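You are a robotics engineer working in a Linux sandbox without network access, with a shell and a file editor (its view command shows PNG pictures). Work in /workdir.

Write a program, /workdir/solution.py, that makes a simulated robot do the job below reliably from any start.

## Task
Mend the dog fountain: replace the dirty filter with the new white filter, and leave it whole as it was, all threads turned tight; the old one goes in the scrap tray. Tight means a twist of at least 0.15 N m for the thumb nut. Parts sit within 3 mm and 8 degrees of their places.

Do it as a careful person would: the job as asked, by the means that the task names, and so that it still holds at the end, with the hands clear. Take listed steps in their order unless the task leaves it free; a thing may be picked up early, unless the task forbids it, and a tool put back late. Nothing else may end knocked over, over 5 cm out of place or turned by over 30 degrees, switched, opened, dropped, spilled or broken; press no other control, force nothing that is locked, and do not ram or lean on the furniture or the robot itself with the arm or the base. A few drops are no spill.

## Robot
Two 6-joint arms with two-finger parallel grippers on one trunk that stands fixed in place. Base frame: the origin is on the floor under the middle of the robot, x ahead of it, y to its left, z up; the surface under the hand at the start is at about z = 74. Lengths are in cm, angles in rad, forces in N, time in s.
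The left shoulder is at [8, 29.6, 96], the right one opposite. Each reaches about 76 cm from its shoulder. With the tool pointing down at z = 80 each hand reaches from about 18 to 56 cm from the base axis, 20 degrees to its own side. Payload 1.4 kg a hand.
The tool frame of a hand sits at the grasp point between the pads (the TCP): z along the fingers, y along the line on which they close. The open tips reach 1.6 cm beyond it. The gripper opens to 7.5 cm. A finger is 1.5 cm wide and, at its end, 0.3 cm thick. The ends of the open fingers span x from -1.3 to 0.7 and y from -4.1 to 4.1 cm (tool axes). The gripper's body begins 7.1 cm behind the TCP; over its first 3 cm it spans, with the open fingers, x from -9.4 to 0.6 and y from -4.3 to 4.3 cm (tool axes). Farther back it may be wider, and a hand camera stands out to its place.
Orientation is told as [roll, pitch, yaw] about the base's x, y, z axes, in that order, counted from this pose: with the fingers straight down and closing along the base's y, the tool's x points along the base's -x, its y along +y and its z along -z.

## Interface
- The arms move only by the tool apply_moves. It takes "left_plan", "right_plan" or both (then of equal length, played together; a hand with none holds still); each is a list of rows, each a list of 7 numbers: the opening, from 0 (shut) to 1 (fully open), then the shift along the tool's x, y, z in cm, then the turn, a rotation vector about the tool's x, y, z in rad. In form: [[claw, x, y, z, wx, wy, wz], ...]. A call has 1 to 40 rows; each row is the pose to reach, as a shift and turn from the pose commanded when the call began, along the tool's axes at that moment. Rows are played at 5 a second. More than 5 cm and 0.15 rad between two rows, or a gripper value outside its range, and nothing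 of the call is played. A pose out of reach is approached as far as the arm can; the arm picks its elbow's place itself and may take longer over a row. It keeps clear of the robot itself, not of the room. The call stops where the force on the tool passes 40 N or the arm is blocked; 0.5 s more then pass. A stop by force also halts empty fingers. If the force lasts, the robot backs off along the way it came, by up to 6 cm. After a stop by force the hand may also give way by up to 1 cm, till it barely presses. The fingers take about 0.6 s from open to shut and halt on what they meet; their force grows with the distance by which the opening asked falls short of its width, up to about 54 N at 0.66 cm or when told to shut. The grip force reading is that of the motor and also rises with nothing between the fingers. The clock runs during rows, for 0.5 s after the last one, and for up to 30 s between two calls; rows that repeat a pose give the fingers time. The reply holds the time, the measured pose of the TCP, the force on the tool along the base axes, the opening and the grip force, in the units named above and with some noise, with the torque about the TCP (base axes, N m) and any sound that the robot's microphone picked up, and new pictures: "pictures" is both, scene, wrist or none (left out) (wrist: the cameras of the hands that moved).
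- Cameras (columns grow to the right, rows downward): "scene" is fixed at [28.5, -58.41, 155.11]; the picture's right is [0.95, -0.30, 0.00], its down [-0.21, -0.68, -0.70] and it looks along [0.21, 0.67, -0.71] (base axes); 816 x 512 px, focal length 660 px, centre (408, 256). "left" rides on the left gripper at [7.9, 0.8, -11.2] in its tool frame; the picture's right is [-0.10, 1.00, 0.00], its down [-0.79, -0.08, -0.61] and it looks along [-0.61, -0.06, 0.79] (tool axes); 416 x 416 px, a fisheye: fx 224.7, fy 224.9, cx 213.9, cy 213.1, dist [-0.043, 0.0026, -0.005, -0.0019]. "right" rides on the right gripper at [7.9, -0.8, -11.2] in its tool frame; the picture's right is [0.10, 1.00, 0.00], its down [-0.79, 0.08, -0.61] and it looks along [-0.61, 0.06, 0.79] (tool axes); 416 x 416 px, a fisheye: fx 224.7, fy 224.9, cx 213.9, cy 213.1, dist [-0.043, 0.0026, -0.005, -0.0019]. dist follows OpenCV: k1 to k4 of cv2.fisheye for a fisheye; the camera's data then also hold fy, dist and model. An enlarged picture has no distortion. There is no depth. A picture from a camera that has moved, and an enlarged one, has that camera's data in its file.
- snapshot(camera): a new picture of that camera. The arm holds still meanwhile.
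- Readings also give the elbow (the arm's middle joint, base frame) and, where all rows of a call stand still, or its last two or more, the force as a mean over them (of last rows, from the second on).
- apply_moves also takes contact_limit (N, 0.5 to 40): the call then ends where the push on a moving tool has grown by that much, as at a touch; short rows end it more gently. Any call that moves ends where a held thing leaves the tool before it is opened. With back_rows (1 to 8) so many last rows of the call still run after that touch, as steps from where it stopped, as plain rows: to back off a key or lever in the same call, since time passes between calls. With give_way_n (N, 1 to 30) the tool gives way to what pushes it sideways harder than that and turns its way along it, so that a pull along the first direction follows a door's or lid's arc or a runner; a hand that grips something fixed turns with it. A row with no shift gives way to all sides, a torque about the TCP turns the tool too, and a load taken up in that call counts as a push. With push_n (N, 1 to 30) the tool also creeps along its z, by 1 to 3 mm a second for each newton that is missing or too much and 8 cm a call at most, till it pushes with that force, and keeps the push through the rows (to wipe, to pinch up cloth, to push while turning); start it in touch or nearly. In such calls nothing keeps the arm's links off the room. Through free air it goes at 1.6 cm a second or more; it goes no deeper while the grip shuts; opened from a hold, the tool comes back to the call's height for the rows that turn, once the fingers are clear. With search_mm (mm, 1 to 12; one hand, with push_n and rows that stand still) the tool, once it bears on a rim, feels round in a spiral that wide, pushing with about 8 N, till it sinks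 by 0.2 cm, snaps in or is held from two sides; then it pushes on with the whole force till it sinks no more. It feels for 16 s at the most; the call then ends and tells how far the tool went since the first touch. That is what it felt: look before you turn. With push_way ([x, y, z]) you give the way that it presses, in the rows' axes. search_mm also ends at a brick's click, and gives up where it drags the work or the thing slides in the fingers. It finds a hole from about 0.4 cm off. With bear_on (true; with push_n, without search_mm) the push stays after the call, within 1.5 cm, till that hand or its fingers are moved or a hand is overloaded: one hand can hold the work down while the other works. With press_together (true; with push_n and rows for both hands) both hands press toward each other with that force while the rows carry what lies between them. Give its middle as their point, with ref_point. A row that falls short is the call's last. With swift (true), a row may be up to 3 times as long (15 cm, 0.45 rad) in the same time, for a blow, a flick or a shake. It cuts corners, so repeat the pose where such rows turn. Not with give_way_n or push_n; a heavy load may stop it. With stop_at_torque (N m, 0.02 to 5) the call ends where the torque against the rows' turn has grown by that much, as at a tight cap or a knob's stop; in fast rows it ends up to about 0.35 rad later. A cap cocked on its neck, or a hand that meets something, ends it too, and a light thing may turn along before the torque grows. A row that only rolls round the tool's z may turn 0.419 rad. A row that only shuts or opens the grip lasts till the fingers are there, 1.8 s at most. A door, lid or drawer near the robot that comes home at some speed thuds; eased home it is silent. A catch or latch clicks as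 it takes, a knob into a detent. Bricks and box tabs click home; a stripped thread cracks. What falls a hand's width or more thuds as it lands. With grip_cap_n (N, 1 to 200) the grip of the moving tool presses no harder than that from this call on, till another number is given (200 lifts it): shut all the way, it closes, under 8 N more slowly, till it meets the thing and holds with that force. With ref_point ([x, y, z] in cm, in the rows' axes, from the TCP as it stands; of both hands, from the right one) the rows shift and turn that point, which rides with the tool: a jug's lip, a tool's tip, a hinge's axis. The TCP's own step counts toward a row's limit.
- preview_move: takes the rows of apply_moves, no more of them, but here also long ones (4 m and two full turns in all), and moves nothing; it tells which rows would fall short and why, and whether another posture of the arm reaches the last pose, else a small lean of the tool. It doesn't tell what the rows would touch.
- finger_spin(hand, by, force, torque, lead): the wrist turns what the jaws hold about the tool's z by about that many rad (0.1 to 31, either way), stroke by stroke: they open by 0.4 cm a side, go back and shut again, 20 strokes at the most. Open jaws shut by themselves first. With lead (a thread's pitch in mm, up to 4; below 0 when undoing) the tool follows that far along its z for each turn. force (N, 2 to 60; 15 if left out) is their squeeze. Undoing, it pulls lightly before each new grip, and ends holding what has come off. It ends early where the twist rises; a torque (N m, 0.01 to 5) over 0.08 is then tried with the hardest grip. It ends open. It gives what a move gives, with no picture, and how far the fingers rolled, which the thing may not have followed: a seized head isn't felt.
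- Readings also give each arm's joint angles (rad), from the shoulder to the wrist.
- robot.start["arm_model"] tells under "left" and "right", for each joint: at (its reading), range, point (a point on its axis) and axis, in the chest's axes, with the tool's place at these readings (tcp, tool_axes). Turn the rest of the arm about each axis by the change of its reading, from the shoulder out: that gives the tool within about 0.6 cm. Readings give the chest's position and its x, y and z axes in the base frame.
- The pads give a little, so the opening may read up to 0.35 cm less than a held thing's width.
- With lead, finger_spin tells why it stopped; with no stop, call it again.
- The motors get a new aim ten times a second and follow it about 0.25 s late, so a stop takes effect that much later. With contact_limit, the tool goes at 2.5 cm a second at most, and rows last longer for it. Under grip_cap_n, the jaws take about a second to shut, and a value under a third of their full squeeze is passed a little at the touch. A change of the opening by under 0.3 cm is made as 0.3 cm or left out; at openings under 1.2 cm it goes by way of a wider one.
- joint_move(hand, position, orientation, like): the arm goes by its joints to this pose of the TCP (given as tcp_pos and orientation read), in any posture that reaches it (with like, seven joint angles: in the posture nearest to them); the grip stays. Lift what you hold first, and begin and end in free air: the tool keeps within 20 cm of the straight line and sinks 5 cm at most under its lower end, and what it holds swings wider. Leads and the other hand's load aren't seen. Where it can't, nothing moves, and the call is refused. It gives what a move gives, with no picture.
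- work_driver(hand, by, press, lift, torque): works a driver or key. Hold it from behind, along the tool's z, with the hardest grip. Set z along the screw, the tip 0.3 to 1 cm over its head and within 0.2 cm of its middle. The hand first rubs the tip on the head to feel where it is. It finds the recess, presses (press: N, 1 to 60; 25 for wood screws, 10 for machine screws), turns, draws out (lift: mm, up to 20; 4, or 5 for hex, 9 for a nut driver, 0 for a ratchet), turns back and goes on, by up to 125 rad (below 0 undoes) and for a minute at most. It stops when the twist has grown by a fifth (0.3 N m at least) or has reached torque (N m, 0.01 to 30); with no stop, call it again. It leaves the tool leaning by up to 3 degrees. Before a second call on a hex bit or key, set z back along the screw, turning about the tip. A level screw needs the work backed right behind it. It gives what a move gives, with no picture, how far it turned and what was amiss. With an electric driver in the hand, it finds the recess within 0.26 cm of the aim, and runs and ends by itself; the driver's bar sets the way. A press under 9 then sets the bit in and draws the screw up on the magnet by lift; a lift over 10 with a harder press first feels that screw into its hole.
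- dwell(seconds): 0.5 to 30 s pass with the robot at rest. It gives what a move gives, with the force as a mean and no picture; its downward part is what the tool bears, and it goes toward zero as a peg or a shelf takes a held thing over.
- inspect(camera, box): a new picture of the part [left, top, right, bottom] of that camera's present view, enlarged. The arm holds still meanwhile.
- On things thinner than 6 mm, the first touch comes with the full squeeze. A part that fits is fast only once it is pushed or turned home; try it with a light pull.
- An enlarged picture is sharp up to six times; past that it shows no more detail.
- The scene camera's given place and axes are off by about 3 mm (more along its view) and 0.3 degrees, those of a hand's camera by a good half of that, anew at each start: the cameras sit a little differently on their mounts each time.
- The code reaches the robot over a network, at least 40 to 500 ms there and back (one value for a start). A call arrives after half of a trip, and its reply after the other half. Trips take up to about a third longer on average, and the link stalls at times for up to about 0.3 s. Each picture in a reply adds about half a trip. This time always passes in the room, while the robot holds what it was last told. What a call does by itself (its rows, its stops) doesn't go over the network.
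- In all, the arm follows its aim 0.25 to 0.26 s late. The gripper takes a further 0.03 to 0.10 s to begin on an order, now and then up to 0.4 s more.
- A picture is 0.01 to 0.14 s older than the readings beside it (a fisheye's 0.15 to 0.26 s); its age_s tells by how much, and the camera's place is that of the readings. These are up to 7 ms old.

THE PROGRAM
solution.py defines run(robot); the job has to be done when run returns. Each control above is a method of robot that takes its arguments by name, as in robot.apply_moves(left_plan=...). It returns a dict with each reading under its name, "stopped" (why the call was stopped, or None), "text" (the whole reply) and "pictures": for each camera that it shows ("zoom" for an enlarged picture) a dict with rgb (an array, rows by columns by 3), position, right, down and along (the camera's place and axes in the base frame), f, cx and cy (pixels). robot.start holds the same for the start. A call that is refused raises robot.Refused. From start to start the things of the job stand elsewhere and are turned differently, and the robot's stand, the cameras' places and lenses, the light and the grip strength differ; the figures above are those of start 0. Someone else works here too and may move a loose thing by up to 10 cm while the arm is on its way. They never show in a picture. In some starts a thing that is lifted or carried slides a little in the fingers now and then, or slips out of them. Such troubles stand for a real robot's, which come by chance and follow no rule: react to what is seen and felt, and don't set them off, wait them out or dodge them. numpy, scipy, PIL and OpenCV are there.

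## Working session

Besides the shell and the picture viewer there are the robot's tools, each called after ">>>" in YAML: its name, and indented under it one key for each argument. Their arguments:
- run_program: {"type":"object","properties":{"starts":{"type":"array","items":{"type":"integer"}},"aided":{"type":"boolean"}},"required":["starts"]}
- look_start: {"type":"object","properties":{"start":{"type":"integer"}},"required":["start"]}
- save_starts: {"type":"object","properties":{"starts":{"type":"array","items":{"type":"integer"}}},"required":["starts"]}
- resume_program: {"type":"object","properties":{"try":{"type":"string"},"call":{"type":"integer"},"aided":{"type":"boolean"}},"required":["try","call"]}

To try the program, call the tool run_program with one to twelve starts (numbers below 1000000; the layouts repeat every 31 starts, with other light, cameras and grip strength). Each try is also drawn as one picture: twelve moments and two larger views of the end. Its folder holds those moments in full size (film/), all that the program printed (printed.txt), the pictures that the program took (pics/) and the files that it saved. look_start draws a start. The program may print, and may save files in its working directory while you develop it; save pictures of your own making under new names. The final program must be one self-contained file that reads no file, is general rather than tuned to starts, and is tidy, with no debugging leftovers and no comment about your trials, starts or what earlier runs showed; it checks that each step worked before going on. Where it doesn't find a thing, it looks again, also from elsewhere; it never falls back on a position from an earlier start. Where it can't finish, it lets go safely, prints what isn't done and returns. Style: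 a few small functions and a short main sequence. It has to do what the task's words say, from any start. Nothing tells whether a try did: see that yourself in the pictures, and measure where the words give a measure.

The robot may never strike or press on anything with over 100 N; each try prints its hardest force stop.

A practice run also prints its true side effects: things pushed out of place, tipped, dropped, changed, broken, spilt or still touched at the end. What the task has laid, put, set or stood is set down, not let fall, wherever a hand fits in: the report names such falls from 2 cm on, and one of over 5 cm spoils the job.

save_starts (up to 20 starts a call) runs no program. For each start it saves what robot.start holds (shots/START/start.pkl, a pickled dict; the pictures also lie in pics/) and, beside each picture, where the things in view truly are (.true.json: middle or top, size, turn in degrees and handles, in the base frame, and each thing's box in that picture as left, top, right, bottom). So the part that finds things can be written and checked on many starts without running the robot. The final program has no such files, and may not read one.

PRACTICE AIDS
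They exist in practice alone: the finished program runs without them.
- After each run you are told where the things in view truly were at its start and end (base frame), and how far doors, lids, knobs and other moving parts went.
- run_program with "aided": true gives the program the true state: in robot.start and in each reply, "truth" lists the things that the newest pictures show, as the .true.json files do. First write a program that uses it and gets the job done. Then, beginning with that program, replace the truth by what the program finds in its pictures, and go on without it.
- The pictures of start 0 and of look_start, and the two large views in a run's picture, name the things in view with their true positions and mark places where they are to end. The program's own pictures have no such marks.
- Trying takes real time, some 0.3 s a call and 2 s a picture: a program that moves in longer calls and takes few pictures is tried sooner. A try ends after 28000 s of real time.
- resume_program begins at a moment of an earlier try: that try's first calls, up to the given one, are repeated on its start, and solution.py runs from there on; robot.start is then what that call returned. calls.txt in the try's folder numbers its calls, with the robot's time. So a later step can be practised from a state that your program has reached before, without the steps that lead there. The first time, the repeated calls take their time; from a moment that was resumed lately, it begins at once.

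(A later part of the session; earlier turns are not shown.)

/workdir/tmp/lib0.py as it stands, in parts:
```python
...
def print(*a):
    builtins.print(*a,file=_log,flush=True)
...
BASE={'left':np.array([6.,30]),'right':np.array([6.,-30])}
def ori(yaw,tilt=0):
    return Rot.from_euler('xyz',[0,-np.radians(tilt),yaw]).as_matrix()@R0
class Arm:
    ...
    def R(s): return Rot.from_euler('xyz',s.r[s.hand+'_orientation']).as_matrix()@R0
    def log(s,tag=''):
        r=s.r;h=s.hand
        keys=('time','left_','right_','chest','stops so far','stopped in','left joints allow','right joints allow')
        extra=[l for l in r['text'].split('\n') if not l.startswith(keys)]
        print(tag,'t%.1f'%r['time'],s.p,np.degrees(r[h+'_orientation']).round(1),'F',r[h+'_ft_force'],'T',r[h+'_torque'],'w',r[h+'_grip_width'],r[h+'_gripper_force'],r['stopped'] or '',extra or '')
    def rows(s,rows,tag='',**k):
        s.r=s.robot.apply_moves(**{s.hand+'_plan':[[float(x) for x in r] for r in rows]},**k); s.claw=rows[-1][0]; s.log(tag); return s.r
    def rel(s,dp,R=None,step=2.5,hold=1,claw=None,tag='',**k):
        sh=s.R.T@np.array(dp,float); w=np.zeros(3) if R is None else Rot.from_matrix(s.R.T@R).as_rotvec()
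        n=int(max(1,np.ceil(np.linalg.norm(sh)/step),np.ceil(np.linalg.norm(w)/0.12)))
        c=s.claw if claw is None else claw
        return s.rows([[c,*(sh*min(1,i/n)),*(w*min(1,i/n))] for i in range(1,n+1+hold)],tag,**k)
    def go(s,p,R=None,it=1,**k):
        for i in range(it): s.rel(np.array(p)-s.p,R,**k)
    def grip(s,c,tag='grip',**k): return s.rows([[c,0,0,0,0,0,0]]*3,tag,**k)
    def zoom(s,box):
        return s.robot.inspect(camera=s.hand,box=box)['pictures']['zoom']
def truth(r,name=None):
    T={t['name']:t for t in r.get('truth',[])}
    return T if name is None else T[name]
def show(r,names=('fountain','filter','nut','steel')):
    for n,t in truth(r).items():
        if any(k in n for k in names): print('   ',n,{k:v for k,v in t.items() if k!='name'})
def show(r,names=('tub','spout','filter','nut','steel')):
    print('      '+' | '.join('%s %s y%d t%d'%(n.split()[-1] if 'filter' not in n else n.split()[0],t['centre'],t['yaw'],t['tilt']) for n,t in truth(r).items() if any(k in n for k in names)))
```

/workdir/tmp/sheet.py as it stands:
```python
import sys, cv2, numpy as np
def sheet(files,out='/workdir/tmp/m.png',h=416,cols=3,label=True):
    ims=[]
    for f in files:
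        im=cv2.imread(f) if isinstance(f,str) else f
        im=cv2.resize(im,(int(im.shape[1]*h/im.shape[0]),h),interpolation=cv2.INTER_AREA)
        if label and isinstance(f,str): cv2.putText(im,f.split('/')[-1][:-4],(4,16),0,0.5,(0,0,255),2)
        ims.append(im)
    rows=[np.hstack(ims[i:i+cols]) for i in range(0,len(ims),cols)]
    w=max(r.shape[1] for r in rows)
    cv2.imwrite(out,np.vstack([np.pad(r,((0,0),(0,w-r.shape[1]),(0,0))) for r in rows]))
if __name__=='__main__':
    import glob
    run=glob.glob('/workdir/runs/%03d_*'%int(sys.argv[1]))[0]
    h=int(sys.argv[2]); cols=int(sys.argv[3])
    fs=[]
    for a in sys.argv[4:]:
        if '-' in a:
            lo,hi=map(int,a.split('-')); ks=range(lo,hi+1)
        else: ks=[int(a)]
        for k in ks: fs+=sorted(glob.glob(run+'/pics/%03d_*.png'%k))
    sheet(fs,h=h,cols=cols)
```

```bash
cd /workdir; d=$(ls -d runs/* | tail -1); echo $d; ls $d; cat $d/log.txt; ls $d/pics | grep png | tr '\n' ' '
```

```text
runs/007_start19
calls.txt
film
film.png
log.txt
pics
printed.txt
solution.py
 t35.3 [42.15 15.5  87.59] [ -0.5 -56.3  52.3] F [1.4, 0.7, -2.9] T [0.04, -0.07, 0.03] w 0.0 0.1  
 t37.7 [33.97  3.68 96.01] [ -0.1 -56.5  51.4] F [2.9, 3.9, 0.4] T [0.09, -0.05, -0.04] w 0.0 0.1  
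 t40.9 [ 27.29 -15.37 100.03] [-0.8 -0.1  1.2] F [-3.1, -2.5, -2.6] T [-0.03, -0.08, 0.04] w 0.0 0.1  
 t42.3 [45.98 20.52 94.08] [  0.1  -0.1 -13. ] F [-7.9, 1.5, -2.4] T [-0.02, -0.01, 0.01] w 4.32 54.0  
 t45.7 [32.74 33.02 94.16] [  0.1   1.3 -12.8] F [4.0, -0.4, 0.2] T [-0.01, 0.03, 0.01] w 4.32 53.6  
 t48.1 [33.34 33.22 78.32] [  0.5  -0.3 -13.3] F [0.0, -0.2, 1.4] T [0.01, 0.05, 0.04] w 4.32 54.1  
 t49.2 [33.03 33.07 77.91] [  0.   -0.1 -13.5] F [-0.7, 0.6, 1.8] T [0.03, 0.02, 0.04] w 4.32 54.1  
down t50.5 [32.98 32.98 77.71] [ -0.5   0.  -13.9] F [-1.4, 1.0, 0.4] T [-0.11, -0.1, -0.02] w 4.32 53.9 stopped in row 1 (left hand): the force on the tool changed by as much as was asked; the commanded pose now lies on the row's line, as far along as the tool got 
      tub [45.9, 20.5, 80.3] y-92 t0 | white [44.6, 3.7, 75.5] y-58 t0 | tray [46.0, 20.6, 82.7] y-91 t0 | spout [33.2, 32.9, 76.7] y-91 t1
grip t52.2 [32.74 33.23 77.88] [  0.1   0.6 -14. ] F [2.2, 3.8, 3.8] T [-0.47, -0.23, 0.1] w 7.49 0.1  
 t54.0 [32.98 33.15 85.51] [ -0.2  -0.4 -14. ] F [0.6, 0.3, -3.1] T [0.01, -0.05, 0.02] w 7.49 0.0  
      tub [45.9, 20.5, 80.3] y-92 t0 | white [44.6, 3.7, 75.5] y-58 t0 | tray [46.0, 20.4, 82.7] y-88 t0 | spout [33.7, 32.3, 75.5] y-91 t0
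 t55.7 [33.09 32.99 93.07] [ -0.1  -0.5 -13.9] F [-1.7, -0.5, -2.1] T [0.03, -0.05, -0.06] w 7.49 0.0  
 t58.3 [46.18 20.37 91.98] [ -0.3  -0.3 -13.4] F [-6.6, 1.8, -1.5] T [-0.03, -0.02, -0.04] w 7.49 0.0  
 t59.5 [45.91 20.51 92.11] [ -0.1   0.4 -13.3] F [-8.3, 1.3, -0.8] T [-0.02, -0.03, -0.04] w 7.49 0.1  
grip t62.0 [45.82 20.5  92.01] [ -0.1   0.6 -13.2] F [2.6, 0.1, 1.1] T [0.0, -0.02, -0.01] w 4.49 0.0  
 t63.8 [45.79 20.55 84.62] [ -0.1   0.4 -13.1] F [0.6, -0.2, 1.4] T [-0.06, 0.02, -0.01] w 4.49 0.1  
 t65.0 [45.98 20.48 84.21] [  0.    0.  -13.2] F [-3.8, 0.6, 1.1] T [-0.07, 0.04, -0.01] w 4.49 0.0  
 t66.1 [46.01 20.57 84.22] [  0.3   0.  -13.2] F [1.3, -1.7, 0.6] T [-0.06, 0.03, 0.02] w 4.49 0.1  
grip t68.1 [45.83 20.45 84.13] [  0.1   0.  -13.3] F [-3.1, -1.3, 0.8] T [0.15, 0.02, 0.02] w 3.23 54.3  
      tub [45.9, 20.5, 80.3] y-92 t0 | white [44.6, 3.7, 75.5] y-58 t0 | tray [45.9, 20.6, 82.8] y-88 t0 | spout [33.7, 32.3, 75.5] y-91 t0
 t69.4 [45.95 20.5  85.14] [  0.1   0.1 -13.2] F [-1.2, -1.0, -4.3] T [0.04, -0.06, 0.01] w 3.2 54.0  
      tub [45.9, 20.5, 80.3] y-92 t0 | white [44.6, 3.7, 75.5] y-58 t0 | tray [46.0, 20.6, 83.6] y-88 t1 | spout [33.7, 32.3, 75.5] y-91 t0
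 t70.7 [45.95 20.47 86.63] [  0.    0.2 -13.3] F [-0.1, -1.9, -4.8] T [-0.01, -0.06, 0.06] w 3.2 54.1  
      tub [45.9, 20.5, 80.3] y-92 t0 | white [44.6, 3.7, 75.5] y-58 t0 | tray [46.0, 20.6, 85.1] y-88 t1 | spout [33.7, 32.3, 75.5] y-91 t0
 t71.9 [45.96 20.5  88.19] [  0.    0.1 -13.3] F [2.2, -1.5, -3.9] T [-0.03, -0.01, 0.02] w 3.2 53.7  
      tub [45.9, 20.5, 80.3] y-92 t0 | white [44.6, 3.7, 75.5] y-58 t0 | tray [46.0, 20.6, 86.6] y-88 t1 | spout [33.7, 32.3, 75.5] y-91 t0
 t73.2 [46.22 20.49 89.72] [  0.2  -1.  -13.5] F [-0.8, 0.0, -3.2] T [-0.01, -0.04, 0.03] w 3.2 54.2  
      tub [45.9, 20.5, 80.3] y-92 t0 | white [44.6, 3.7, 75.5] y-58 t0 | tray [46.3, 20.6, 88.2] y-88 t1 | spout [33.7, 32.3, 75.5] y-91 t0
 t74.5 [46.33 20.6  92.07] [  0.1  -0.6 -13.7] F [-5.5, 1.7, -2.2] T [-0.02, -0.04, 0.07] w 3.2 54.6  
      tub [45.9, 20.5, 80.3] y-92 t0 | white [44.6, 3.7, 75.5] y-58 t0 | tray [46.4, 20.7, 90.6] y-88 t1 | spout [33.7, 32.3, 75.5] y-91 t0
 t77.7 [54.46 44.08 91.94] [  1.1 -18.7  16.4] F [-9.3, -2.5, -4.2] T [0.03, -0.01, -0.07] w 3.2 54.2  
 t79.7 [54.93 43.89 80.2 ] [ -0.1 -19.5  17.3] F [0.8, 0.3, -0.5] T [0.05, 0.14, -0.01] w 3.2 54.0  
      tub [45.9, 20.5, 80.3] y-92 t0 | white [44.6, 3.7, 75.5] y-58 t0 | tray [55.5, 43.9, 78.6] y-58 t19 | spout [33.7, 32.3, 75.5] y-91 t0
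027_zoom.png 033_left.png 034_zoom.png 035_zoom.png 040_left.png 042_left.png 045_left.png 046_left.png 048_zoom.png 049_zoom.png 055_zoom.png 056_left.png 057_left.png 058_left.png 060_left.png 061_left.png 062_left.png 062_scene.png 064_left.png 064_scene.png 
```

```bash
cd /workdir; python3 tmp/sheet.py 7 380 4 33 34 35 40 46 48 55 56 62 64
```

```text
(no output)
```

View /workdir/tmp/m.png

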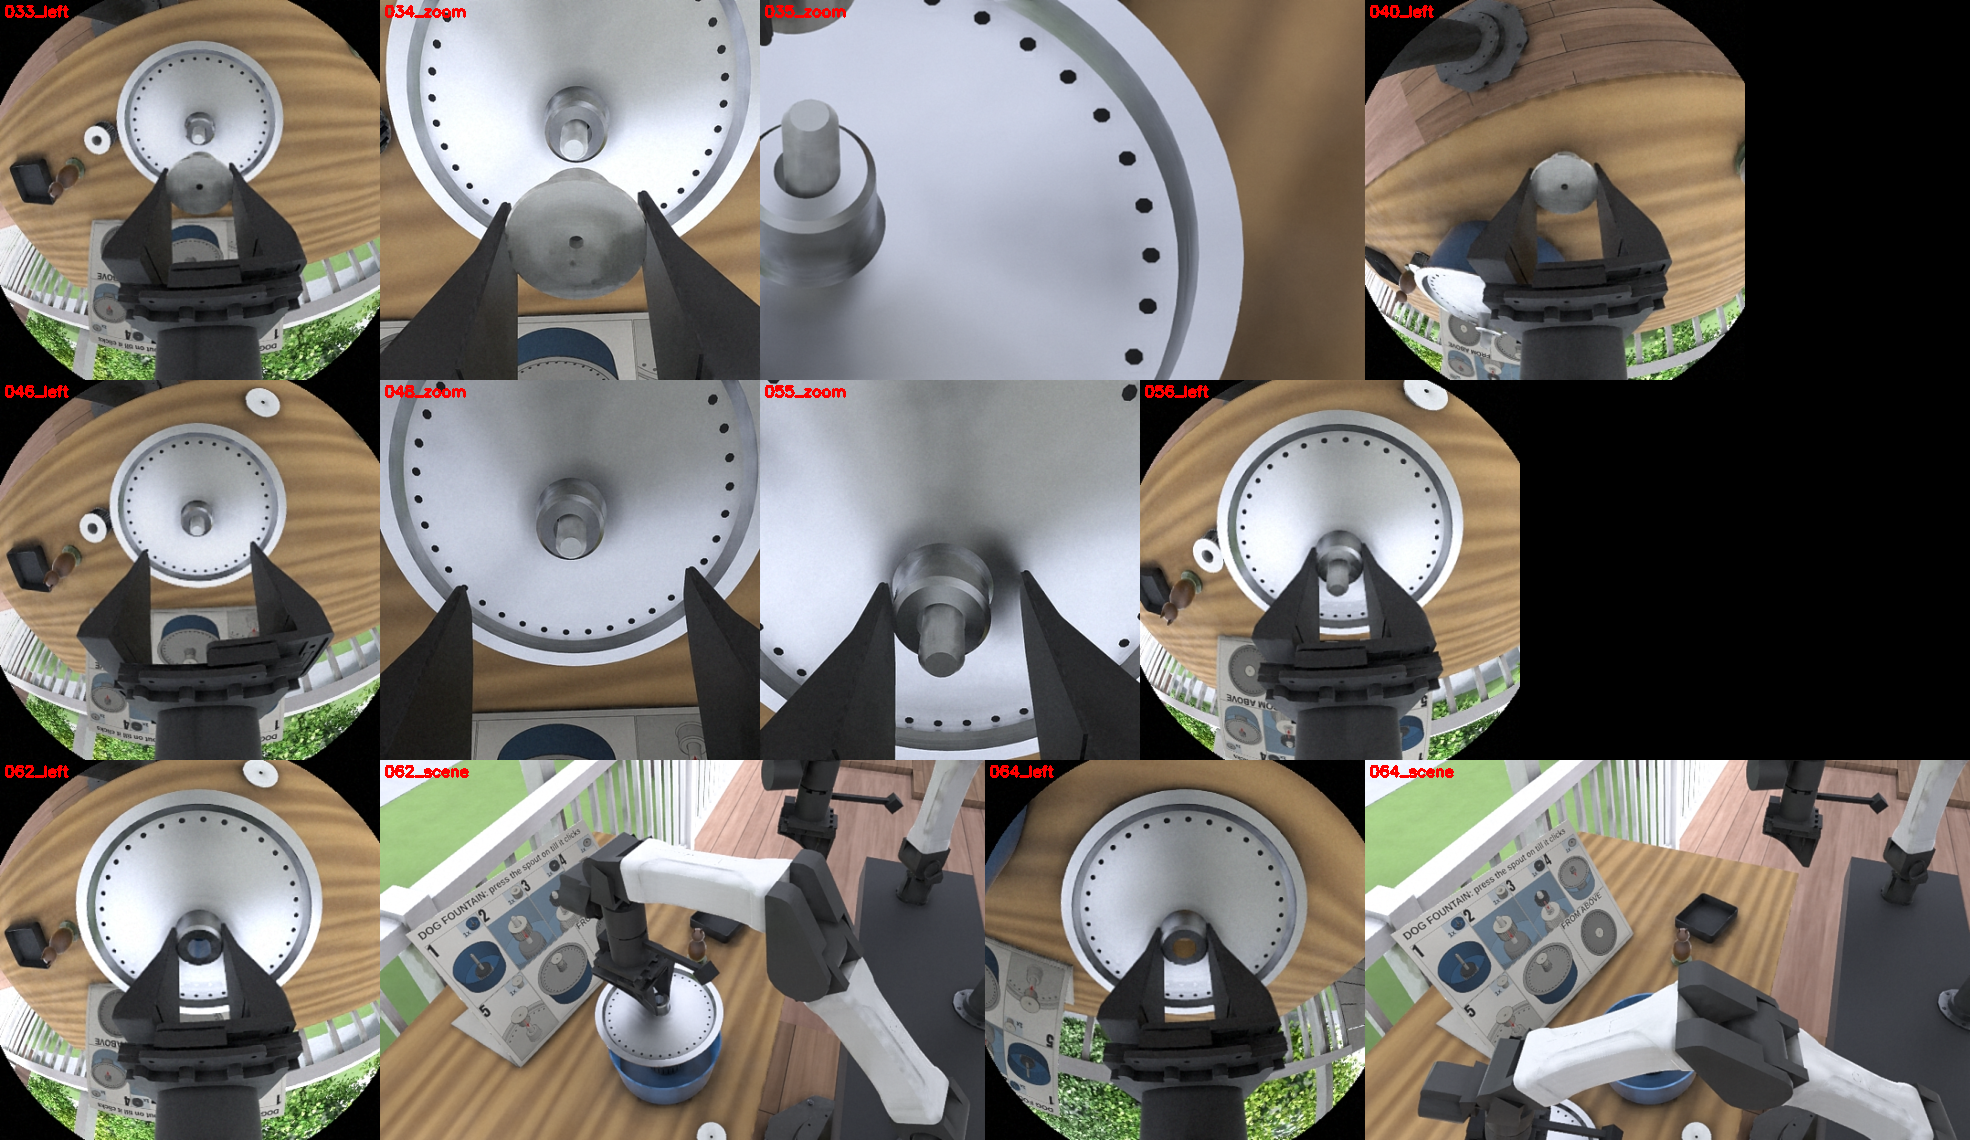

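```bash
cd /workdir; tail -2 runs/007_start19/calls.txt
cat > tmp/e1.py <<'EOF'
def run(robot):
    L=Arm(robot,'left')
    c=np.array([45.9,20.5])
    d=c-BASE['left']; yaw=np.arctan2(d[1],d[0]); R=ori(yaw)
    L.go([55,44,84],ori(0.3,20))
    L.go([50,43.5,80],ori(0.3),it=2,pictures='wrist'); show(L.r)
    L.rel([0,0,-4],contact_limit=6,tag='down',pictures='wrist'); show(L.r)
    L.grip(0.7); L.rel([0,0,8],pictures='wrist'); show(L.r)
    L.go([48,43,93],R); L.go([*c,93],R,it=2,pictures='both'); L.zoom([130,80,300,250]); L.zoom([180,110,250,180]); robot.inspect(camera='scene',box=[330,350,460,470])
    print(L.r['truth'])
    L.go([*c,86],R,it=2,pictures='wrist'); L.zoom([130,100,300,270])
    L.go([*c,82.5],R,it=3,pictures='wrist'); L.zoom([130,120,300,290])
EOF
cat tmp/lib0.py tmp/e1.py > solution.py
```

```text
50 77.7 s apply_moves
51 79.7 s apply_moves
```

>>> resume_program:
  try: "007_start19"
  call: 51
  aided: true

```text
start 19: the program ran to its end; ended at 107 s after 19 calls; force stops 0; side effects: none; picture: runs/008_start19/film.png
truly, at the start (base frame, cm): fountain tub middle [45.8, 20.4, 80.3], turned -92.0 degrees; white filter middle [44.6, 3.7, 75.5], turned -58.0 degrees; steel drinking tray middle [45.8, 20.4, 82.7], turned -92.0 degrees; fountain spout middle [45.8, 20.4, 86.1], turned -92.0 degrees; scrap top [46.7, -20.6, 74.4], turned -107.0 degrees; china owl middle [48.5, -6.0, 78.6], turned -79.0 degrees; scrap tray middle [46.7, -20.6, 75.5], turned -107.0 degrees; china duck middle [36.5, 51.9, 77.6], turned -86.0 degrees
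truly, at the end (base frame, cm): fountain tub middle [45.9, 20.5, 80.3], turned -91.0 degrees; white filter middle [44.6, 3.7, 75.5], turned -58.0 degrees; steel drinking tray middle [50.0, 43.1, 75.7], turned -48.0 degrees; thumb nut middle [45.9, 20.5, 81.3], turned -91.0 degrees; fountain spout middle [33.7, 32.4, 75.5], turned -91.0 degrees; dirty filter middle [45.9, 20.5, 79.1], turned -91.0 degrees; scrap top [46.7, -20.6, 74.4], turned -107.0 degrees; china owl middle [48.5, -6.0, 78.6], turned -79.0 degrees; fountain leaflet middle [75.7, 8.4, 87.3], turned -102.0 degrees; scrap tray middle [46.7, -20.6, 75.5], turned -107.0 degrees; china duck middle [36.5, 51.9, 77.6], turned -86.0 degrees
```

```bash
cd /workdir; d=$(ls -d runs/* | tail -1); echo $d; cat $d/log.txt; ls $d/pics | grep png | tr '\n' ' '; tail -1 $d/calls.txt
```

```text
runs/008_start19
 t81.4 [55.34 44.11 83.63] [ -0.1 -20.9  17.4] F [7.3, 1.7, -3.5] T [0.04, -0.04, 0.02] w 3.04 53.8  
 t83.2 [50.29 43.37 80.2 ] [ 0.1 -1.2 17.4] F [-2.7, -1.8, -1.6] T [0.04, -0.04, 0.04] w 3.04 54.3  
 t84.5 [49.93 43.65 79.97] [ 0.   0.  17.3] F [-4.3, -1.5, -1.2] T [0.05, -0.04, 0.0] w 3.04 54.1  
      tub [45.9, 20.5, 80.3] y-91 t0 | white [44.6, 3.7, 75.5] y-58 t0 | tray [50.4, 43.3, 78.5] y-48 t2 | spout [33.7, 32.4, 75.5] y-91 t0 | dirty [45.9, 20.5, 79.1] y-91 t0
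down t87.0 [49.59 43.52 77.4 ] [ 0.2  0.8 17.2] F [-4.8, -1.9, 0.8] T [0.16, -0.02, 0.0] w 3.04 54.0 stopped in row 2 (left hand): the force on the tool changed by as much as was asked; the commanded pose now lies on the row's line, as far along as the tool got 
      tub [45.9, 20.5, 80.3] y-91 t0 | white [44.6, 3.7, 75.5] y-58 t0 | tray [50.0, 43.1, 76.0] y-48 t2 | spout [33.7, 32.4, 75.5] y-91 t0 | dirty [45.9, 20.5, 79.1] y-91 t0
grip t88.7 [49.61 43.47 77.41] [ 0.1  0.8 17.1] F [1.3, 0.7, -0.4] T [0.03, 0.0, 0.01] w 5.25 0.1  
 t90.5 [49.97 43.6  85.48] [-0.1  0.4 17.3] F [-6.0, -1.9, -1.1] T [0.03, -0.02, 0.02] w 5.25 0.1  
      tub [45.9, 20.5, 80.3] y-91 t0 | white [44.6, 3.7, 75.5] y-58 t0 | tray [50.0, 43.1, 75.7] y-48 t0 | nut [45.9, 20.5, 81.3] y-91 t0 | spout [33.7, 32.4, 75.5] y-91 t0 | dirty [45.9, 20.5, 79.1] y-91 t0
 t92.5 [48.76 43.36 92.55] [  0.8  -1.9 -13.1] F [8.3, 2.8, 0.7] T [0.06, -0.25, 0.0] w 5.25 0.0  
 t95.5 [44.75 20.32 93.95] [ -1.2   1.7 -14.7] F [-7.2, 1.7, -2.4] T [0.0, -0.05, -0.05] w 5.25 0.0  
 t96.9 [45.58 20.41 93.23] [ -0.7   0.6 -13.5] F [0.0, -0.5, 1.7] T [-0.01, 0.05, -0.06] w 5.25 0.1  
[{'name': 'fountain tub', 'centre': [45.9, 20.5, 80.3], 'size': [20.0, 20.0, 12.6], 'yaw': -91.0, 'tilt': 0, 'foot_top_z': [74.0, 86.6]}, {'name': 'white filter', 'centre': [44.6, 3.7, 75.5], 'size': [5.1, 4.8, 3.0], 'yaw': -58.0, 'tilt': 0, 'foot_top_z': [74.0, 77.0]}, {'name': 'steel drinking tray', 'centre': [50.0, 43.1, 75.7], 'size': [20.8, 20.8, 3.5], 'yaw': -48.0, 'tilt': 0, 'foot_top_z': [74.0, 77.5]}, {'name': 'thumb nut', 'centre': [45.9, 20.5, 81.3], 'size': [3.5, 3.5, 1.4], 'yaw': -91.0, 'tilt': 0, 'foot_top_z': [80.6, 81.9]}, {'name': 'fountain spout', 'centre': [33.7, 32.4, 75.5], 'size': [4.6, 4.6, 3.0], 'yaw': -91.0, 'tilt': 0,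 'foot_top_z': [74.0, 77.1]}, {'name': 'dirty filter', 'centre': [45.9, 20.5, 79.1], 'size': [5.1, 4.8, 3.0], 'yaw': -91.0, 'tilt': 0, 'foot_top_z': [77.6, 80.6]}, {'name': 'scrap', 'top': [46.7, -20.6, 74.4], 'size': [12.4, 10.4], 'yaw': -107.0}, {'name': 'china owl', 'centre': [48.5, -6.0, 78.6], 'size': [4.8, 4.8, 9.2], 'yaw': -79.0, 'tilt': 0, 'foot_top_z': [74.0, 83.2]}, {'name': 'scrap tray', 'centre': [46.7, -20.6, 75.5], 'size': [13.0, 11.0, 3.0], 'yaw': -107.0, 'tilt': 0, 'foot_top_z': [74.0, 77.0]}, {'name': 'fountain leaflet', 'centre': [75.7, 8.4, 87.3], 'size': [42.0, 19.3, 26.5], 'yaw': -102.0, 'tilt': 0, 'foot_top_z': [74.0, 100.5]}, {'name': 'china duck', 'centre': [36.5, 51.9, 77.6], 'size': [6.3, 4.8, 7.2], 'yaw': -86.0, 'tilt': 0, 'foot_top_z': [74.0, 81.2]}]
 t99.9 [46.02 20.5  86.  ] [  0.1   0.2 -13.4] F [-0.5, -0.7, 1.0] T [-0.05, 0.09, -0.03] w 5.25 0.0  
 t101.3 [45.85 20.53 85.51] [  0.1   0.3 -13.4] F [7.1, -1.9, -0.5] T [0.04, 0.05, -0.05] w 5.25 0.1  
 t103.3 [46.04 20.52 82.98] [  0.1  -0.3 -13.3] F [-1.9, -0.3, 2.0] T [-0.01, 0.06, -0.04] w 5.25 0.0  
 t104.6 [45.88 20.56 82.46] [  0.   -0.2 -13.3] F [-4.5, 0.4, 0.5] T [0.01, 0.02, -0.06] w 5.25 0.0  
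 t105.9 [45.89 20.49 82.47] [  0.   -0.2 -13.3] F [1.6, -1.1, 2.0] T [0.0, 0.08, -0.03] w 5.25 0.0  
066_left.png 066_scene.png 068_left.png 069_left.png 070_left.png 073_left.png 076_left.png 076_scene.png 077_left.png 077_scene.png 078_zoom.png 079_zoom.png 080_zoom.png 081_left.png 082_left.png 083_zoom.png 084_left.png 086_left.png 087_left.png 088_zoom.png 70 106.2 s inspect
```

```bash
cd /workdir; python3 tmp/sheet.py 8 400 4 73 78 79 80 82 83 87 88
```

```text
(no output)
```

View /workdir/tmp/m.png

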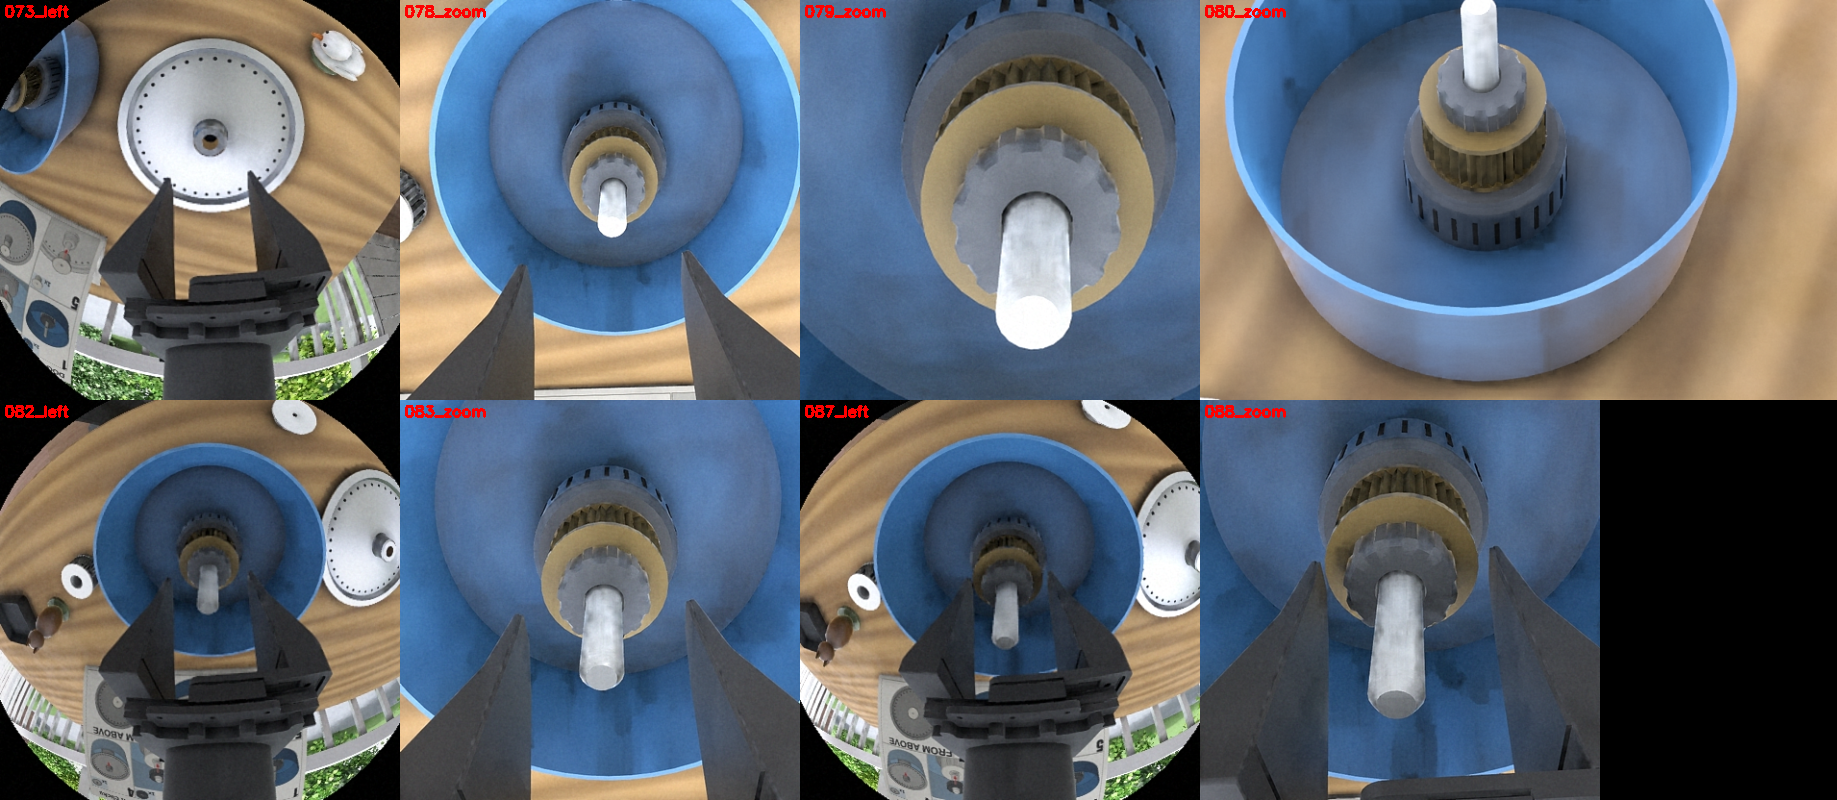

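```bash
cd /workdir; cat > tmp/e1.py <<'EOF'
def run(robot):
    L=Arm(robot,'left')
    L.rel(L.R@[0,-0.3,-0.0])
    L.grip(0); L.r=robot.snapshot(camera='left') if False else L.r
    L.rows([[0,0,0,0,0,0,0]],pictures='wrist'); show(L.r,('tub','nut','dirty'))
    for i in range(5):
        L.rows([[0,0,0,0,0,0,-0.1]]*2,'turn',pictures='wrist'); show(L.r,('tub','nut','dirty'))
    L.grip(0.6); L.rows([[0.6,0,0,0,0,0,0.25],[0.6,0,0,0,0,0,0.5]])
    for i in range(6):
        L.r=robot.finger_spin(hand='left',by=-3.14,force=25,lead=-2); L.log('spin')
        L.claw=min(1,L.r['left_grip_width']/7.5) if L.r['left_gripper_force']<3 else 0
        r=robot.snapshot(camera='left'); show(r,('tub','nut','dirty')); print(truth(r,'thumb nut')['foot_top_z'])
    L.zoom([130,120,300,290])
EOF
cat tmp/lib0.py tmp/e1.py > solution.py
```

```text
(no output)
```

>>> resume_program:
  try: "008_start19"
  call: 70
  aided: true

```text
start 19: the program ran to its end; ended at 138 s after 23 calls; force stops 0; side effects: pf filter old is still touched; picture: runs/009_start19/film.png
truly, at the start (base frame, cm): fountain tub middle [45.8, 20.4, 80.3], turned -92.0 degrees; white filter middle [44.6, 3.7, 75.5], turned -58.0 degrees; steel drinking tray middle [45.8, 20.4, 82.7], turned -92.0 degrees; fountain spout middle [45.8, 20.4, 86.1], turned -92.0 degrees; scrap top [46.7, -20.6, 74.4], turned -107.0 degrees; china owl middle [48.5, -6.0, 78.6], turned -79.0 degrees; scrap tray middle [46.7, -20.6, 75.5], turned -107.0 degrees; china duck middle [36.5, 51.9, 77.6], turned -86.0 degrees
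truly, at the end (base frame, cm): fountain tub middle [45.8, 20.7, 80.3], turned -91.0 degrees; white filter middle [44.6, 3.7, 75.5], turned -58.0 degrees; steel drinking tray middle [49.9, 43.0, 75.7], turned -47.0 degrees; thumb nut middle [45.8, 20.7, 81.3], turned -91.0 degrees; fountain spout middle [33.7, 32.4, 75.5], turned -91.0 degrees; dirty filter middle [45.8, 20.7, 79.1], turned -91.0 degrees; scrap top [46.7, -20.6, 74.4], turned -107.0 degrees; china owl middle [48.5, -6.0, 78.6], turned -79.0 degrees; fountain leaflet middle [75.7, 8.4, 87.3], turned -102.0 degrees; scrap tray middle [46.7, -20.6, 75.5], turned -107.0 degrees; china duck middle [36.5, 51.9, 77.6], turned -86.0 degrees
```

```bash
cd /workdir; d=$(ls -d runs/* | tail -1); echo $d; cat $d/log.txt; ls $d/pics | grep png | tr '\n' ' '; tail -1 $d/calls.txt
```

```text
runs/009_start19
 t107.0 [48.62 20.17 81.39] [ 0.2 -0.3 -7. ] F [-3.5, 0.8, -0.3] T [-0.02, 0.0, -0.03] w 5.25 0.0  
grip t108.8 [48.92 19.98 81.37] [ 0.  -1.1 -7. ] F [-3.6, 1.0, -0.2] T [-0.02, -0.02, 0.01] w 0.0 41.9  
 t109.8 [48.92 19.98 81.37] [ 0.  -1.1 -7. ] F [-4.5, 1.4, 1.0] T [-0.06, -0.06, -0.02] w 0.0 41.8  
      tub [45.9, 20.6, 80.3] y-91 t0 | nut [45.9, 20.6, 81.3] y-91 t0 | dirty [45.9, 20.6, 79.1] y-91 t0
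turn t111.0 [48.96 20.03 81.33] [ 0.  -0.9 -1.8] F [4.1, -0.1, 0.8] T [-0.02, 0.06, -0.05] w 0.0 41.5  
      tub [45.9, 20.6, 80.3] y-91 t0 | nut [45.9, 20.6, 81.3] y-91 t0 | dirty [45.9, 20.6, 79.1] y-91 t0
turn t112.3 [48.97 20.07 81.08] [ 0.2 -0.9  3.9] F [7.3, -2.0, -0.8] T [-0.07, -0.01, -0.04] w 0.0 41.6  
      tub [45.9, 20.6, 80.3] y-91 t0 | nut [45.9, 20.6, 81.3] y-91 t0 | dirty [45.9, 20.6, 79.1] y-91 t0
turn t113.7 [48.97 20.08 81.04] [ 0.3 -0.9  9.8] F [8.6, -2.1, -1.3] T [-0.01, 0.07, -0.01] w 0.0 41.7  
      tub [45.9, 20.6, 80.3] y-91 t0 | nut [45.9, 20.6, 81.3] y-91 t0 | dirty [45.9, 20.6, 79.1] y-91 t0
turn t115.0 [48.94 20.13 81.01] [ 0.  -1.  15.5] F [6.7, -0.3, -0.5] T [-0.05, -0.02, -0.03] w 0.0 41.8  
      tub [45.9, 20.6, 80.3] y-91 t0 | nut [45.9, 20.6, 81.3] y-91 t0 | dirty [45.9, 20.6, 79.1] y-91 t0
turn t116.3 [48.93 20.18 81.  ] [ 0.  -1.1 21.2] F [7.3, -0.8, -0.9] T [-0.03, 0.0, -0.06] w 0.0 41.3  
      tub [45.9, 20.6, 80.3] y-91 t0 | nut [45.9, 20.6, 81.3] y-91 t0 | dirty [45.9, 20.6, 79.1] y-91 t0
grip t118.6 [49.3  19.99 80.97] [-0.7 -1.7 21.6] F [-3.3, 0.8, 0.0] T [-0.03, -0.05, -0.01] w 4.55 0.1  
 t119.8 [48.78 19.87 81.45] [ 0.2 -0.7 -4.1] F [-5.9, 1.8, -0.3] T [-0.03, -0.05, 0.03] w 4.55 0.0  
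spin t123.9 [48.89 19.97 81.35] [ 0.2 -0.6 -6.6] F [-3.3, 1.2, 0.0] T [-0.01, -0.04, -0.02] w 0.0 41.8 the jaws are shut, and hold nothing ['fingers rolled: 0.0', 'strokes: 0', 'stopped: the jaws are shut, and hold nothing']
      tub [45.8, 20.7, 80.3] y-91 t0 | nut [45.8, 20.7, 81.3] y-91 t0 | dirty [45.8, 20.7, 79.1] y-91 t0
[80.6, 81.9]
spin t126.5 [48.89 19.97 81.35] [ 0.2 -0.6 -6.6] F [-1.8, 0.9, 0.6] T [-0.05, -0.06, -0.03] w 0.0 41.1 the jaws are shut, and hold nothing ['fingers rolled: 0.0', 'strokes: 0', 'stopped: the jaws are shut, and hold nothing']
      tub [45.8, 20.7, 80.3] y-91 t0 | nut [45.8, 20.7, 81.3] y-91 t0 | dirty [45.8, 20.7, 79.1] y-91 t0
[80.6, 81.9]
spin t129.3 [48.89 19.97 81.34] [ 0.2 -0.6 -6.6] F [-2.0, 0.4, 0.6] T [-0.06, -0.04, 0.04] w 0.0 42.1 the jaws are shut, and hold nothing ['fingers rolled: 0.0', 'strokes: 0', 'stopped: the jaws are shut, and hold nothing']
      tub [45.8, 20.7, 80.3] y-91 t0 | nut [45.8, 20.7, 81.3] y-91 t0 | dirty [45.8, 20.7, 79.1] y-91 t0
[80.6, 81.9]
spin t131.9 [48.89 19.97 81.33] [ 0.2 -0.6 -6.6] F [-2.5, 0.3, 0.4] T [-0.05, -0.02, 0.05] w 0.0 41.8 the jaws are shut, and hold nothing ['fingers rolled: 0.0', 'strokes: 0', 'stopped: the jaws are shut, and hold nothing']
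      tub [45.8, 20.7, 80.3] y-91 t0 | nut [45.8, 20.7, 81.3] y-91 t0 | dirty [45.8, 20.7, 79.1] y-91 t0
[80.6, 81.9]
spin t134.6 [48.89 19.97 81.33] [ 0.2 -0.6 -6.6] F [-2.0, 1.4, -0.4] T [-0.02, 0.0, 0.0] w 0.0 41.8 the jaws are shut, and hold nothing ['fingers rolled: 0.0', 'strokes: 0', 'stopped: the jaws are shut, and hold nothing']
      tub [45.8, 20.7, 80.3] y-91 t0 | nut [45.8, 20.7, 81.3] y-91 t0 | dirty [45.8, 20.7, 79.1] y-91 t0
[80.6, 81.9]
spin t137.2 [48.89 19.97 81.32] [ 0.2 -0.6 -6.6] F [-1.3, 0.6, 1.4] T [-0.03, -0.03, -0.03] w 0.0 41.4 the jaws are shut, and hold nothing ['fingers rolled: 0.0', 'strokes: 0', 'stopped: the jaws are shut, and hold nothing']
      tub [45.8, 20.7, 80.3] y-91 t0 | nut [45.8, 20.7, 81.3] y-91 t0 | dirty [45.8, 20.7, 79.1] y-91 t0
[80.6, 81.9]
091_zoom.png 095_left.png 096_left.png 097_left.png 098_left.png 100_left.png 101_left.png 106_left.png 109_left.png 111_left.png 113_left.png 116_left.png 118_left.png 119_zoom.png 93 137.9 s inspect
```

```bash
cd /workdir; cat > tmp/vis0.py <<'EOF'
import numpy as np, cv2, json, glob
from scipy.spatial.transform import Rotation as Rot
from scipy.optimize import least_squares
from scipy.ndimage import map_coordinates
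np.set_printoptions(precision=2,suppress=True,linewidth=200)
def load(run,k,cam='*'):
    f=glob.glob('/workdir/runs/%03d_*/pics/%03d_%s.png'%(run,k,cam))[0]
    d=json.load(open(f[:-4]+'.json')); d['rgb']=cv2.imread(f)[:,:,::-1].copy(); return d
def axes(p): return np.array([p['right'],p['down'],p['along']],float)
def project(p,X):
    c=(np.asarray(X,float)-p['position'])@axes(p).T
    if 'dist' in p:
        r=np.hypot(c[...,0],c[...,1])+1e-9; t=np.arctan2(r,c[...,2]); k=p['dist']
        s=t*(1+k[0]*t**2+k[1]*t**4+k[2]*t**6+k[3]*t**8)/r
    else: s=1/np.maximum(c[...,2],1e-3)
    return np.stack([p['f']*s*c[...,0]+p['cx'],p.get('fy',p['f'])*s*c[...,1]+p['cy']],-1)
def rays(p,uv):
    uv=np.asarray(uv,float)
    x=(uv[...,0]-p['cx'])/p['f']; y=(uv[...,1]-p['cy'])/p.get('fy',p['f'])
    if 'dist' in p:
        r=np.hypot(x,y)+1e-9; t=r.copy(); k=p['dist']
        for _ in range(8): t=r/(1+k[0]*t**2+k[1]*t**4+k[2]*t**6+k[3]*t**8)
        c=np.stack([x/r*np.sin(t),y/r*np.sin(t),np.cos(t)],-1)
    else: c=np.stack([x,y,np.ones_like(x)],-1)
    c=c@axes(p); return c/np.linalg.norm(c,axis=-1,keepdims=True)
def frame(n):
    n=n/np.linalg.norm(n); a=np.cross([0,1,0],n); a/=np.linalg.norm(a); return np.array([a,np.cross(n,a),n])
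def dots(p,amin=3,amax=400):
    g=cv2.cvtColor(p['rgb'],cv2.COLOR_RGB2GRAY).astype(np.float32)
    k=9 if 'dist' in p else 25
    bg=cv2.morphologyEx(g,cv2.MORPH_CLOSE,cv2.getStructuringElement(cv2.MORPH_ELLIPSE,(k,k)))
    d=(bg-g)/(bg+20)
    n,lab,st,ce=cv2.connectedComponentsWithStats((d>0.3).astype(np.uint8))
    out=[]
    for i in range(1,n):
        x,y,w,h,a=st[i]
        if amin<=a<=amax and max(w,h)<=2*min(w,h)+1 and a>0.55*w*h and max(w,h)<k:
            ys,xs=np.mgrid[max(0,y-1):y+h+1,max(0,x-1):x+w+1]; ys=ys.clip(0,g.shape[0]-1); xs=xs.clip(0,g.shape[1]-1)
            ww=np.maximum(d[ys,xs]-0.1,0); out.append([(xs*ww).sum()/ww.sum(),(ys*ww).sum()/ww.sum()])
    return np.array(out)
EOF
cat > tmp/a1.py <<'EOF'
import sys; sys.path.insert(0,'/workdir/tmp')
from vis0 import *
def fit(p,c0,Rh=8.2,zh=81.2,free=False):
    uv=dots(p); ry=rays(p,uv); o=np.array(p['position'])
    X=o+ry*((zh-o[2])/ry[:,2])[:,None]; r=np.hypot(*(X[:,:2]-c0).T)
    keep=(abs(r-Rh)<1.3)&(ry[:,2]<0); uv=uv[keep]; X=X[keep]
    ang=np.arctan2(*(X[:,:2]-c0).T[::-1])
    def circ(x):
        F=frame(np.array([x[3],x[4],1])); r=rays(p,uv); t=((x[:3]-o)@F[2])/(r@F[2]); Q=(o+r*t[:,None]-x[:3])@F.T; return Q
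    s=least_squares(lambda x:np.hypot(*circ(x)[:,:2].T)-Rh,[*c0,zh,0,0],loss='cauchy',f_scale=0.05)
    Q=circ(s.x); ok=abs(s.fun)<0.12; ang=np.arctan2(Q[ok,1],Q[ok,0]); uv=uv[ok]
    ph=np.angle(np.exp(36j*ang).mean())/36; idx=np.round((ang-ph)/(2*np.pi/36))
    def res(x):
        F=frame(np.array([x[3],x[4],1])); a=x[5]+idx*2*np.pi/36
        return (project(p,x[:3]+Rh*(np.cos(a)[:,None]*F[0]+np.sin(a)[:,None]*F[1]))-uv).ravel()
    s=least_squares(res,[*s.x,ph],loss='cauchy',f_scale=0.5)
    return s.x,len(uv),np.sqrt(np.mean(s.fun**2))
if __name__=='__main__':
  for run,k,c in [(1,4,(56.4,17.9)),(4,60,(45.8,20.4)),(7,35,(46,20.6))]:
    p=load(run,k); x,n,e=fit(p,np.array(c)); print(run,k,x[:3],np.degrees(x[3:5]),n,e)
  for run,k,c in [(4,5,(45.8,20.4)),(4,6,(45.8,20.4)),(4,10,(45.8,20.4)),(4,11,(45.8,20.4)),(4,58,(45.8,20.4)),(7,33,(46,20.6)),(7,34,(46,20.6)),(7,46,(46,20.4)),(7,48,(46,20.4)),(7,56,(45.9,20.6))]:
    p=load(run,k); x,n,e=fit(p,np.array(c)); print(run,k,x[:3],np.degrees(x[3:5]),n,round(e,2))
  p=load(8,73); x,n,e=fit(p,np.array([50,43.1]),zh=74.2); print(x[:3],np.degrees(x[3:5]),n,round(e,2))
EOF
python3 tmp/a1.py
```

```text
1 4 [56.61 18.28 81.02] [-0.03 -0.14] 33 0.3656317328693123
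4 60 [45.9  20.54 80.94] [-0.03 -0.03] 19 0.41372707774272627
7 35 [46.05 20.73 80.98] [-0.07 -0.16] 7 0.026434122320910417
4 5 [46.14 20.58 81.16] [-1.71 -0.79] 36 0.08
4 6 [46.26 20.61 81.2 ] [-1.94 -0.83] 20 0.03
4 10 [46.19 20.48 81.28] [-2.13 -0.8 ] 32 0.08
4 11 [46.24 20.52 81.32] [-2.26 -0.81] 20 1.91
4 58 [46.14 20.5  81.17] [-1.93 -0.85] 33 0.08
7 33 [46.   21.11 81.23] [-1.15 -1.  ] 28 0.07
7 34 [46.5  21.03 81.21] [-2.   -0.96] 18 0.04
7 46 [46.22 20.63 81.2 ] [-1.79 -1.03] 34 0.08
7 48 [46.32 20.63 81.23] [-2. -1.] 25 0.04
7 56 [46.07 20.74 81.25] [-2.16 -0.93] 30 0.08
[49.35 43.95 74.27] [-0.2  -1.96] 34 0.09
```

```bash
cd /workdir; cat > tmp/e1.py <<'EOF'
def run(robot):
    L=Arm(robot,'left'); Rr=Arm(robot,'right')
    c=np.array(truth(robot.start,'fountain tub')['centre'][:2])
    D=[]
    def shot(A,tag):
        r=robot.snapshot(camera=A.hand); D.append((tag,A.hand,{k:v for k,v in A.r.items() if k!='pictures'},r['pictures'][A.hand],r.get('truth')))
    def az(h,p):
        d=np.array(p[:2])-BASE[h]; return np.arctan2(d[1],d[0])
    a=az('left',c); u=np.array([np.cos(a),np.sin(a)]); v=np.array([-u[1],u[0]])
    L.go([30,c[1]+3,100],ori(0),it=2); shot(L,'vert')
    for tag,off,z,dy,t in [('back',-10*u,98,0,10),('back25',-8*u,97,0,25),('over',0*u,94,0,25),('low',0*u,90.5,0,25),('y+',0*u,91,0.7,25),('y-',0*u,91,-0.7,25),('low',0*u,90.5,0,25),('t35',0*u,91,0,35),
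                           ('left',12*v-8*u,93,0,25),('left2',20*v-12*u,90,-0.7,25),('back',-10*u,98,0,10),('right',-14*v-8*u,93,0,25),('right2',-18*v-12*u,90,0.7,25)]:
        p=np.array([*(c+off),z]); L.go(p,ori(az('left',p)+dy,t),it=2,tag=tag); shot(L,tag)
        if tag=='low':
            z=L.zoom([120,60,310,250])
    L.go([30,40,100],ori(0))
    Rr.r=L.r
    Rr.go([Rr.p[0],Rr.p[1],100]) if Rr.p[2]<95 else None
    b=az('right',c); w=np.array([np.cos(b),np.sin(b)]); dist=np.linalg.norm(c-BASE['right'])
    for tag,r,z,t in [('a',40,98,10),('b',50,96,25),('c',57,95,40),('d',min(dist-8,66),92,55)]:
        Rr.go([*(BASE['right']+r*w),z],ori(b,t),it=2,tag=tag); shot(Rr,tag)
    pickle.dump((robot.start['arm_model'],D),open('d.pkl','wb'))
EOF
cat tmp/lib0.py tmp/e1.py > solution.py
```

```text
(no output)
```

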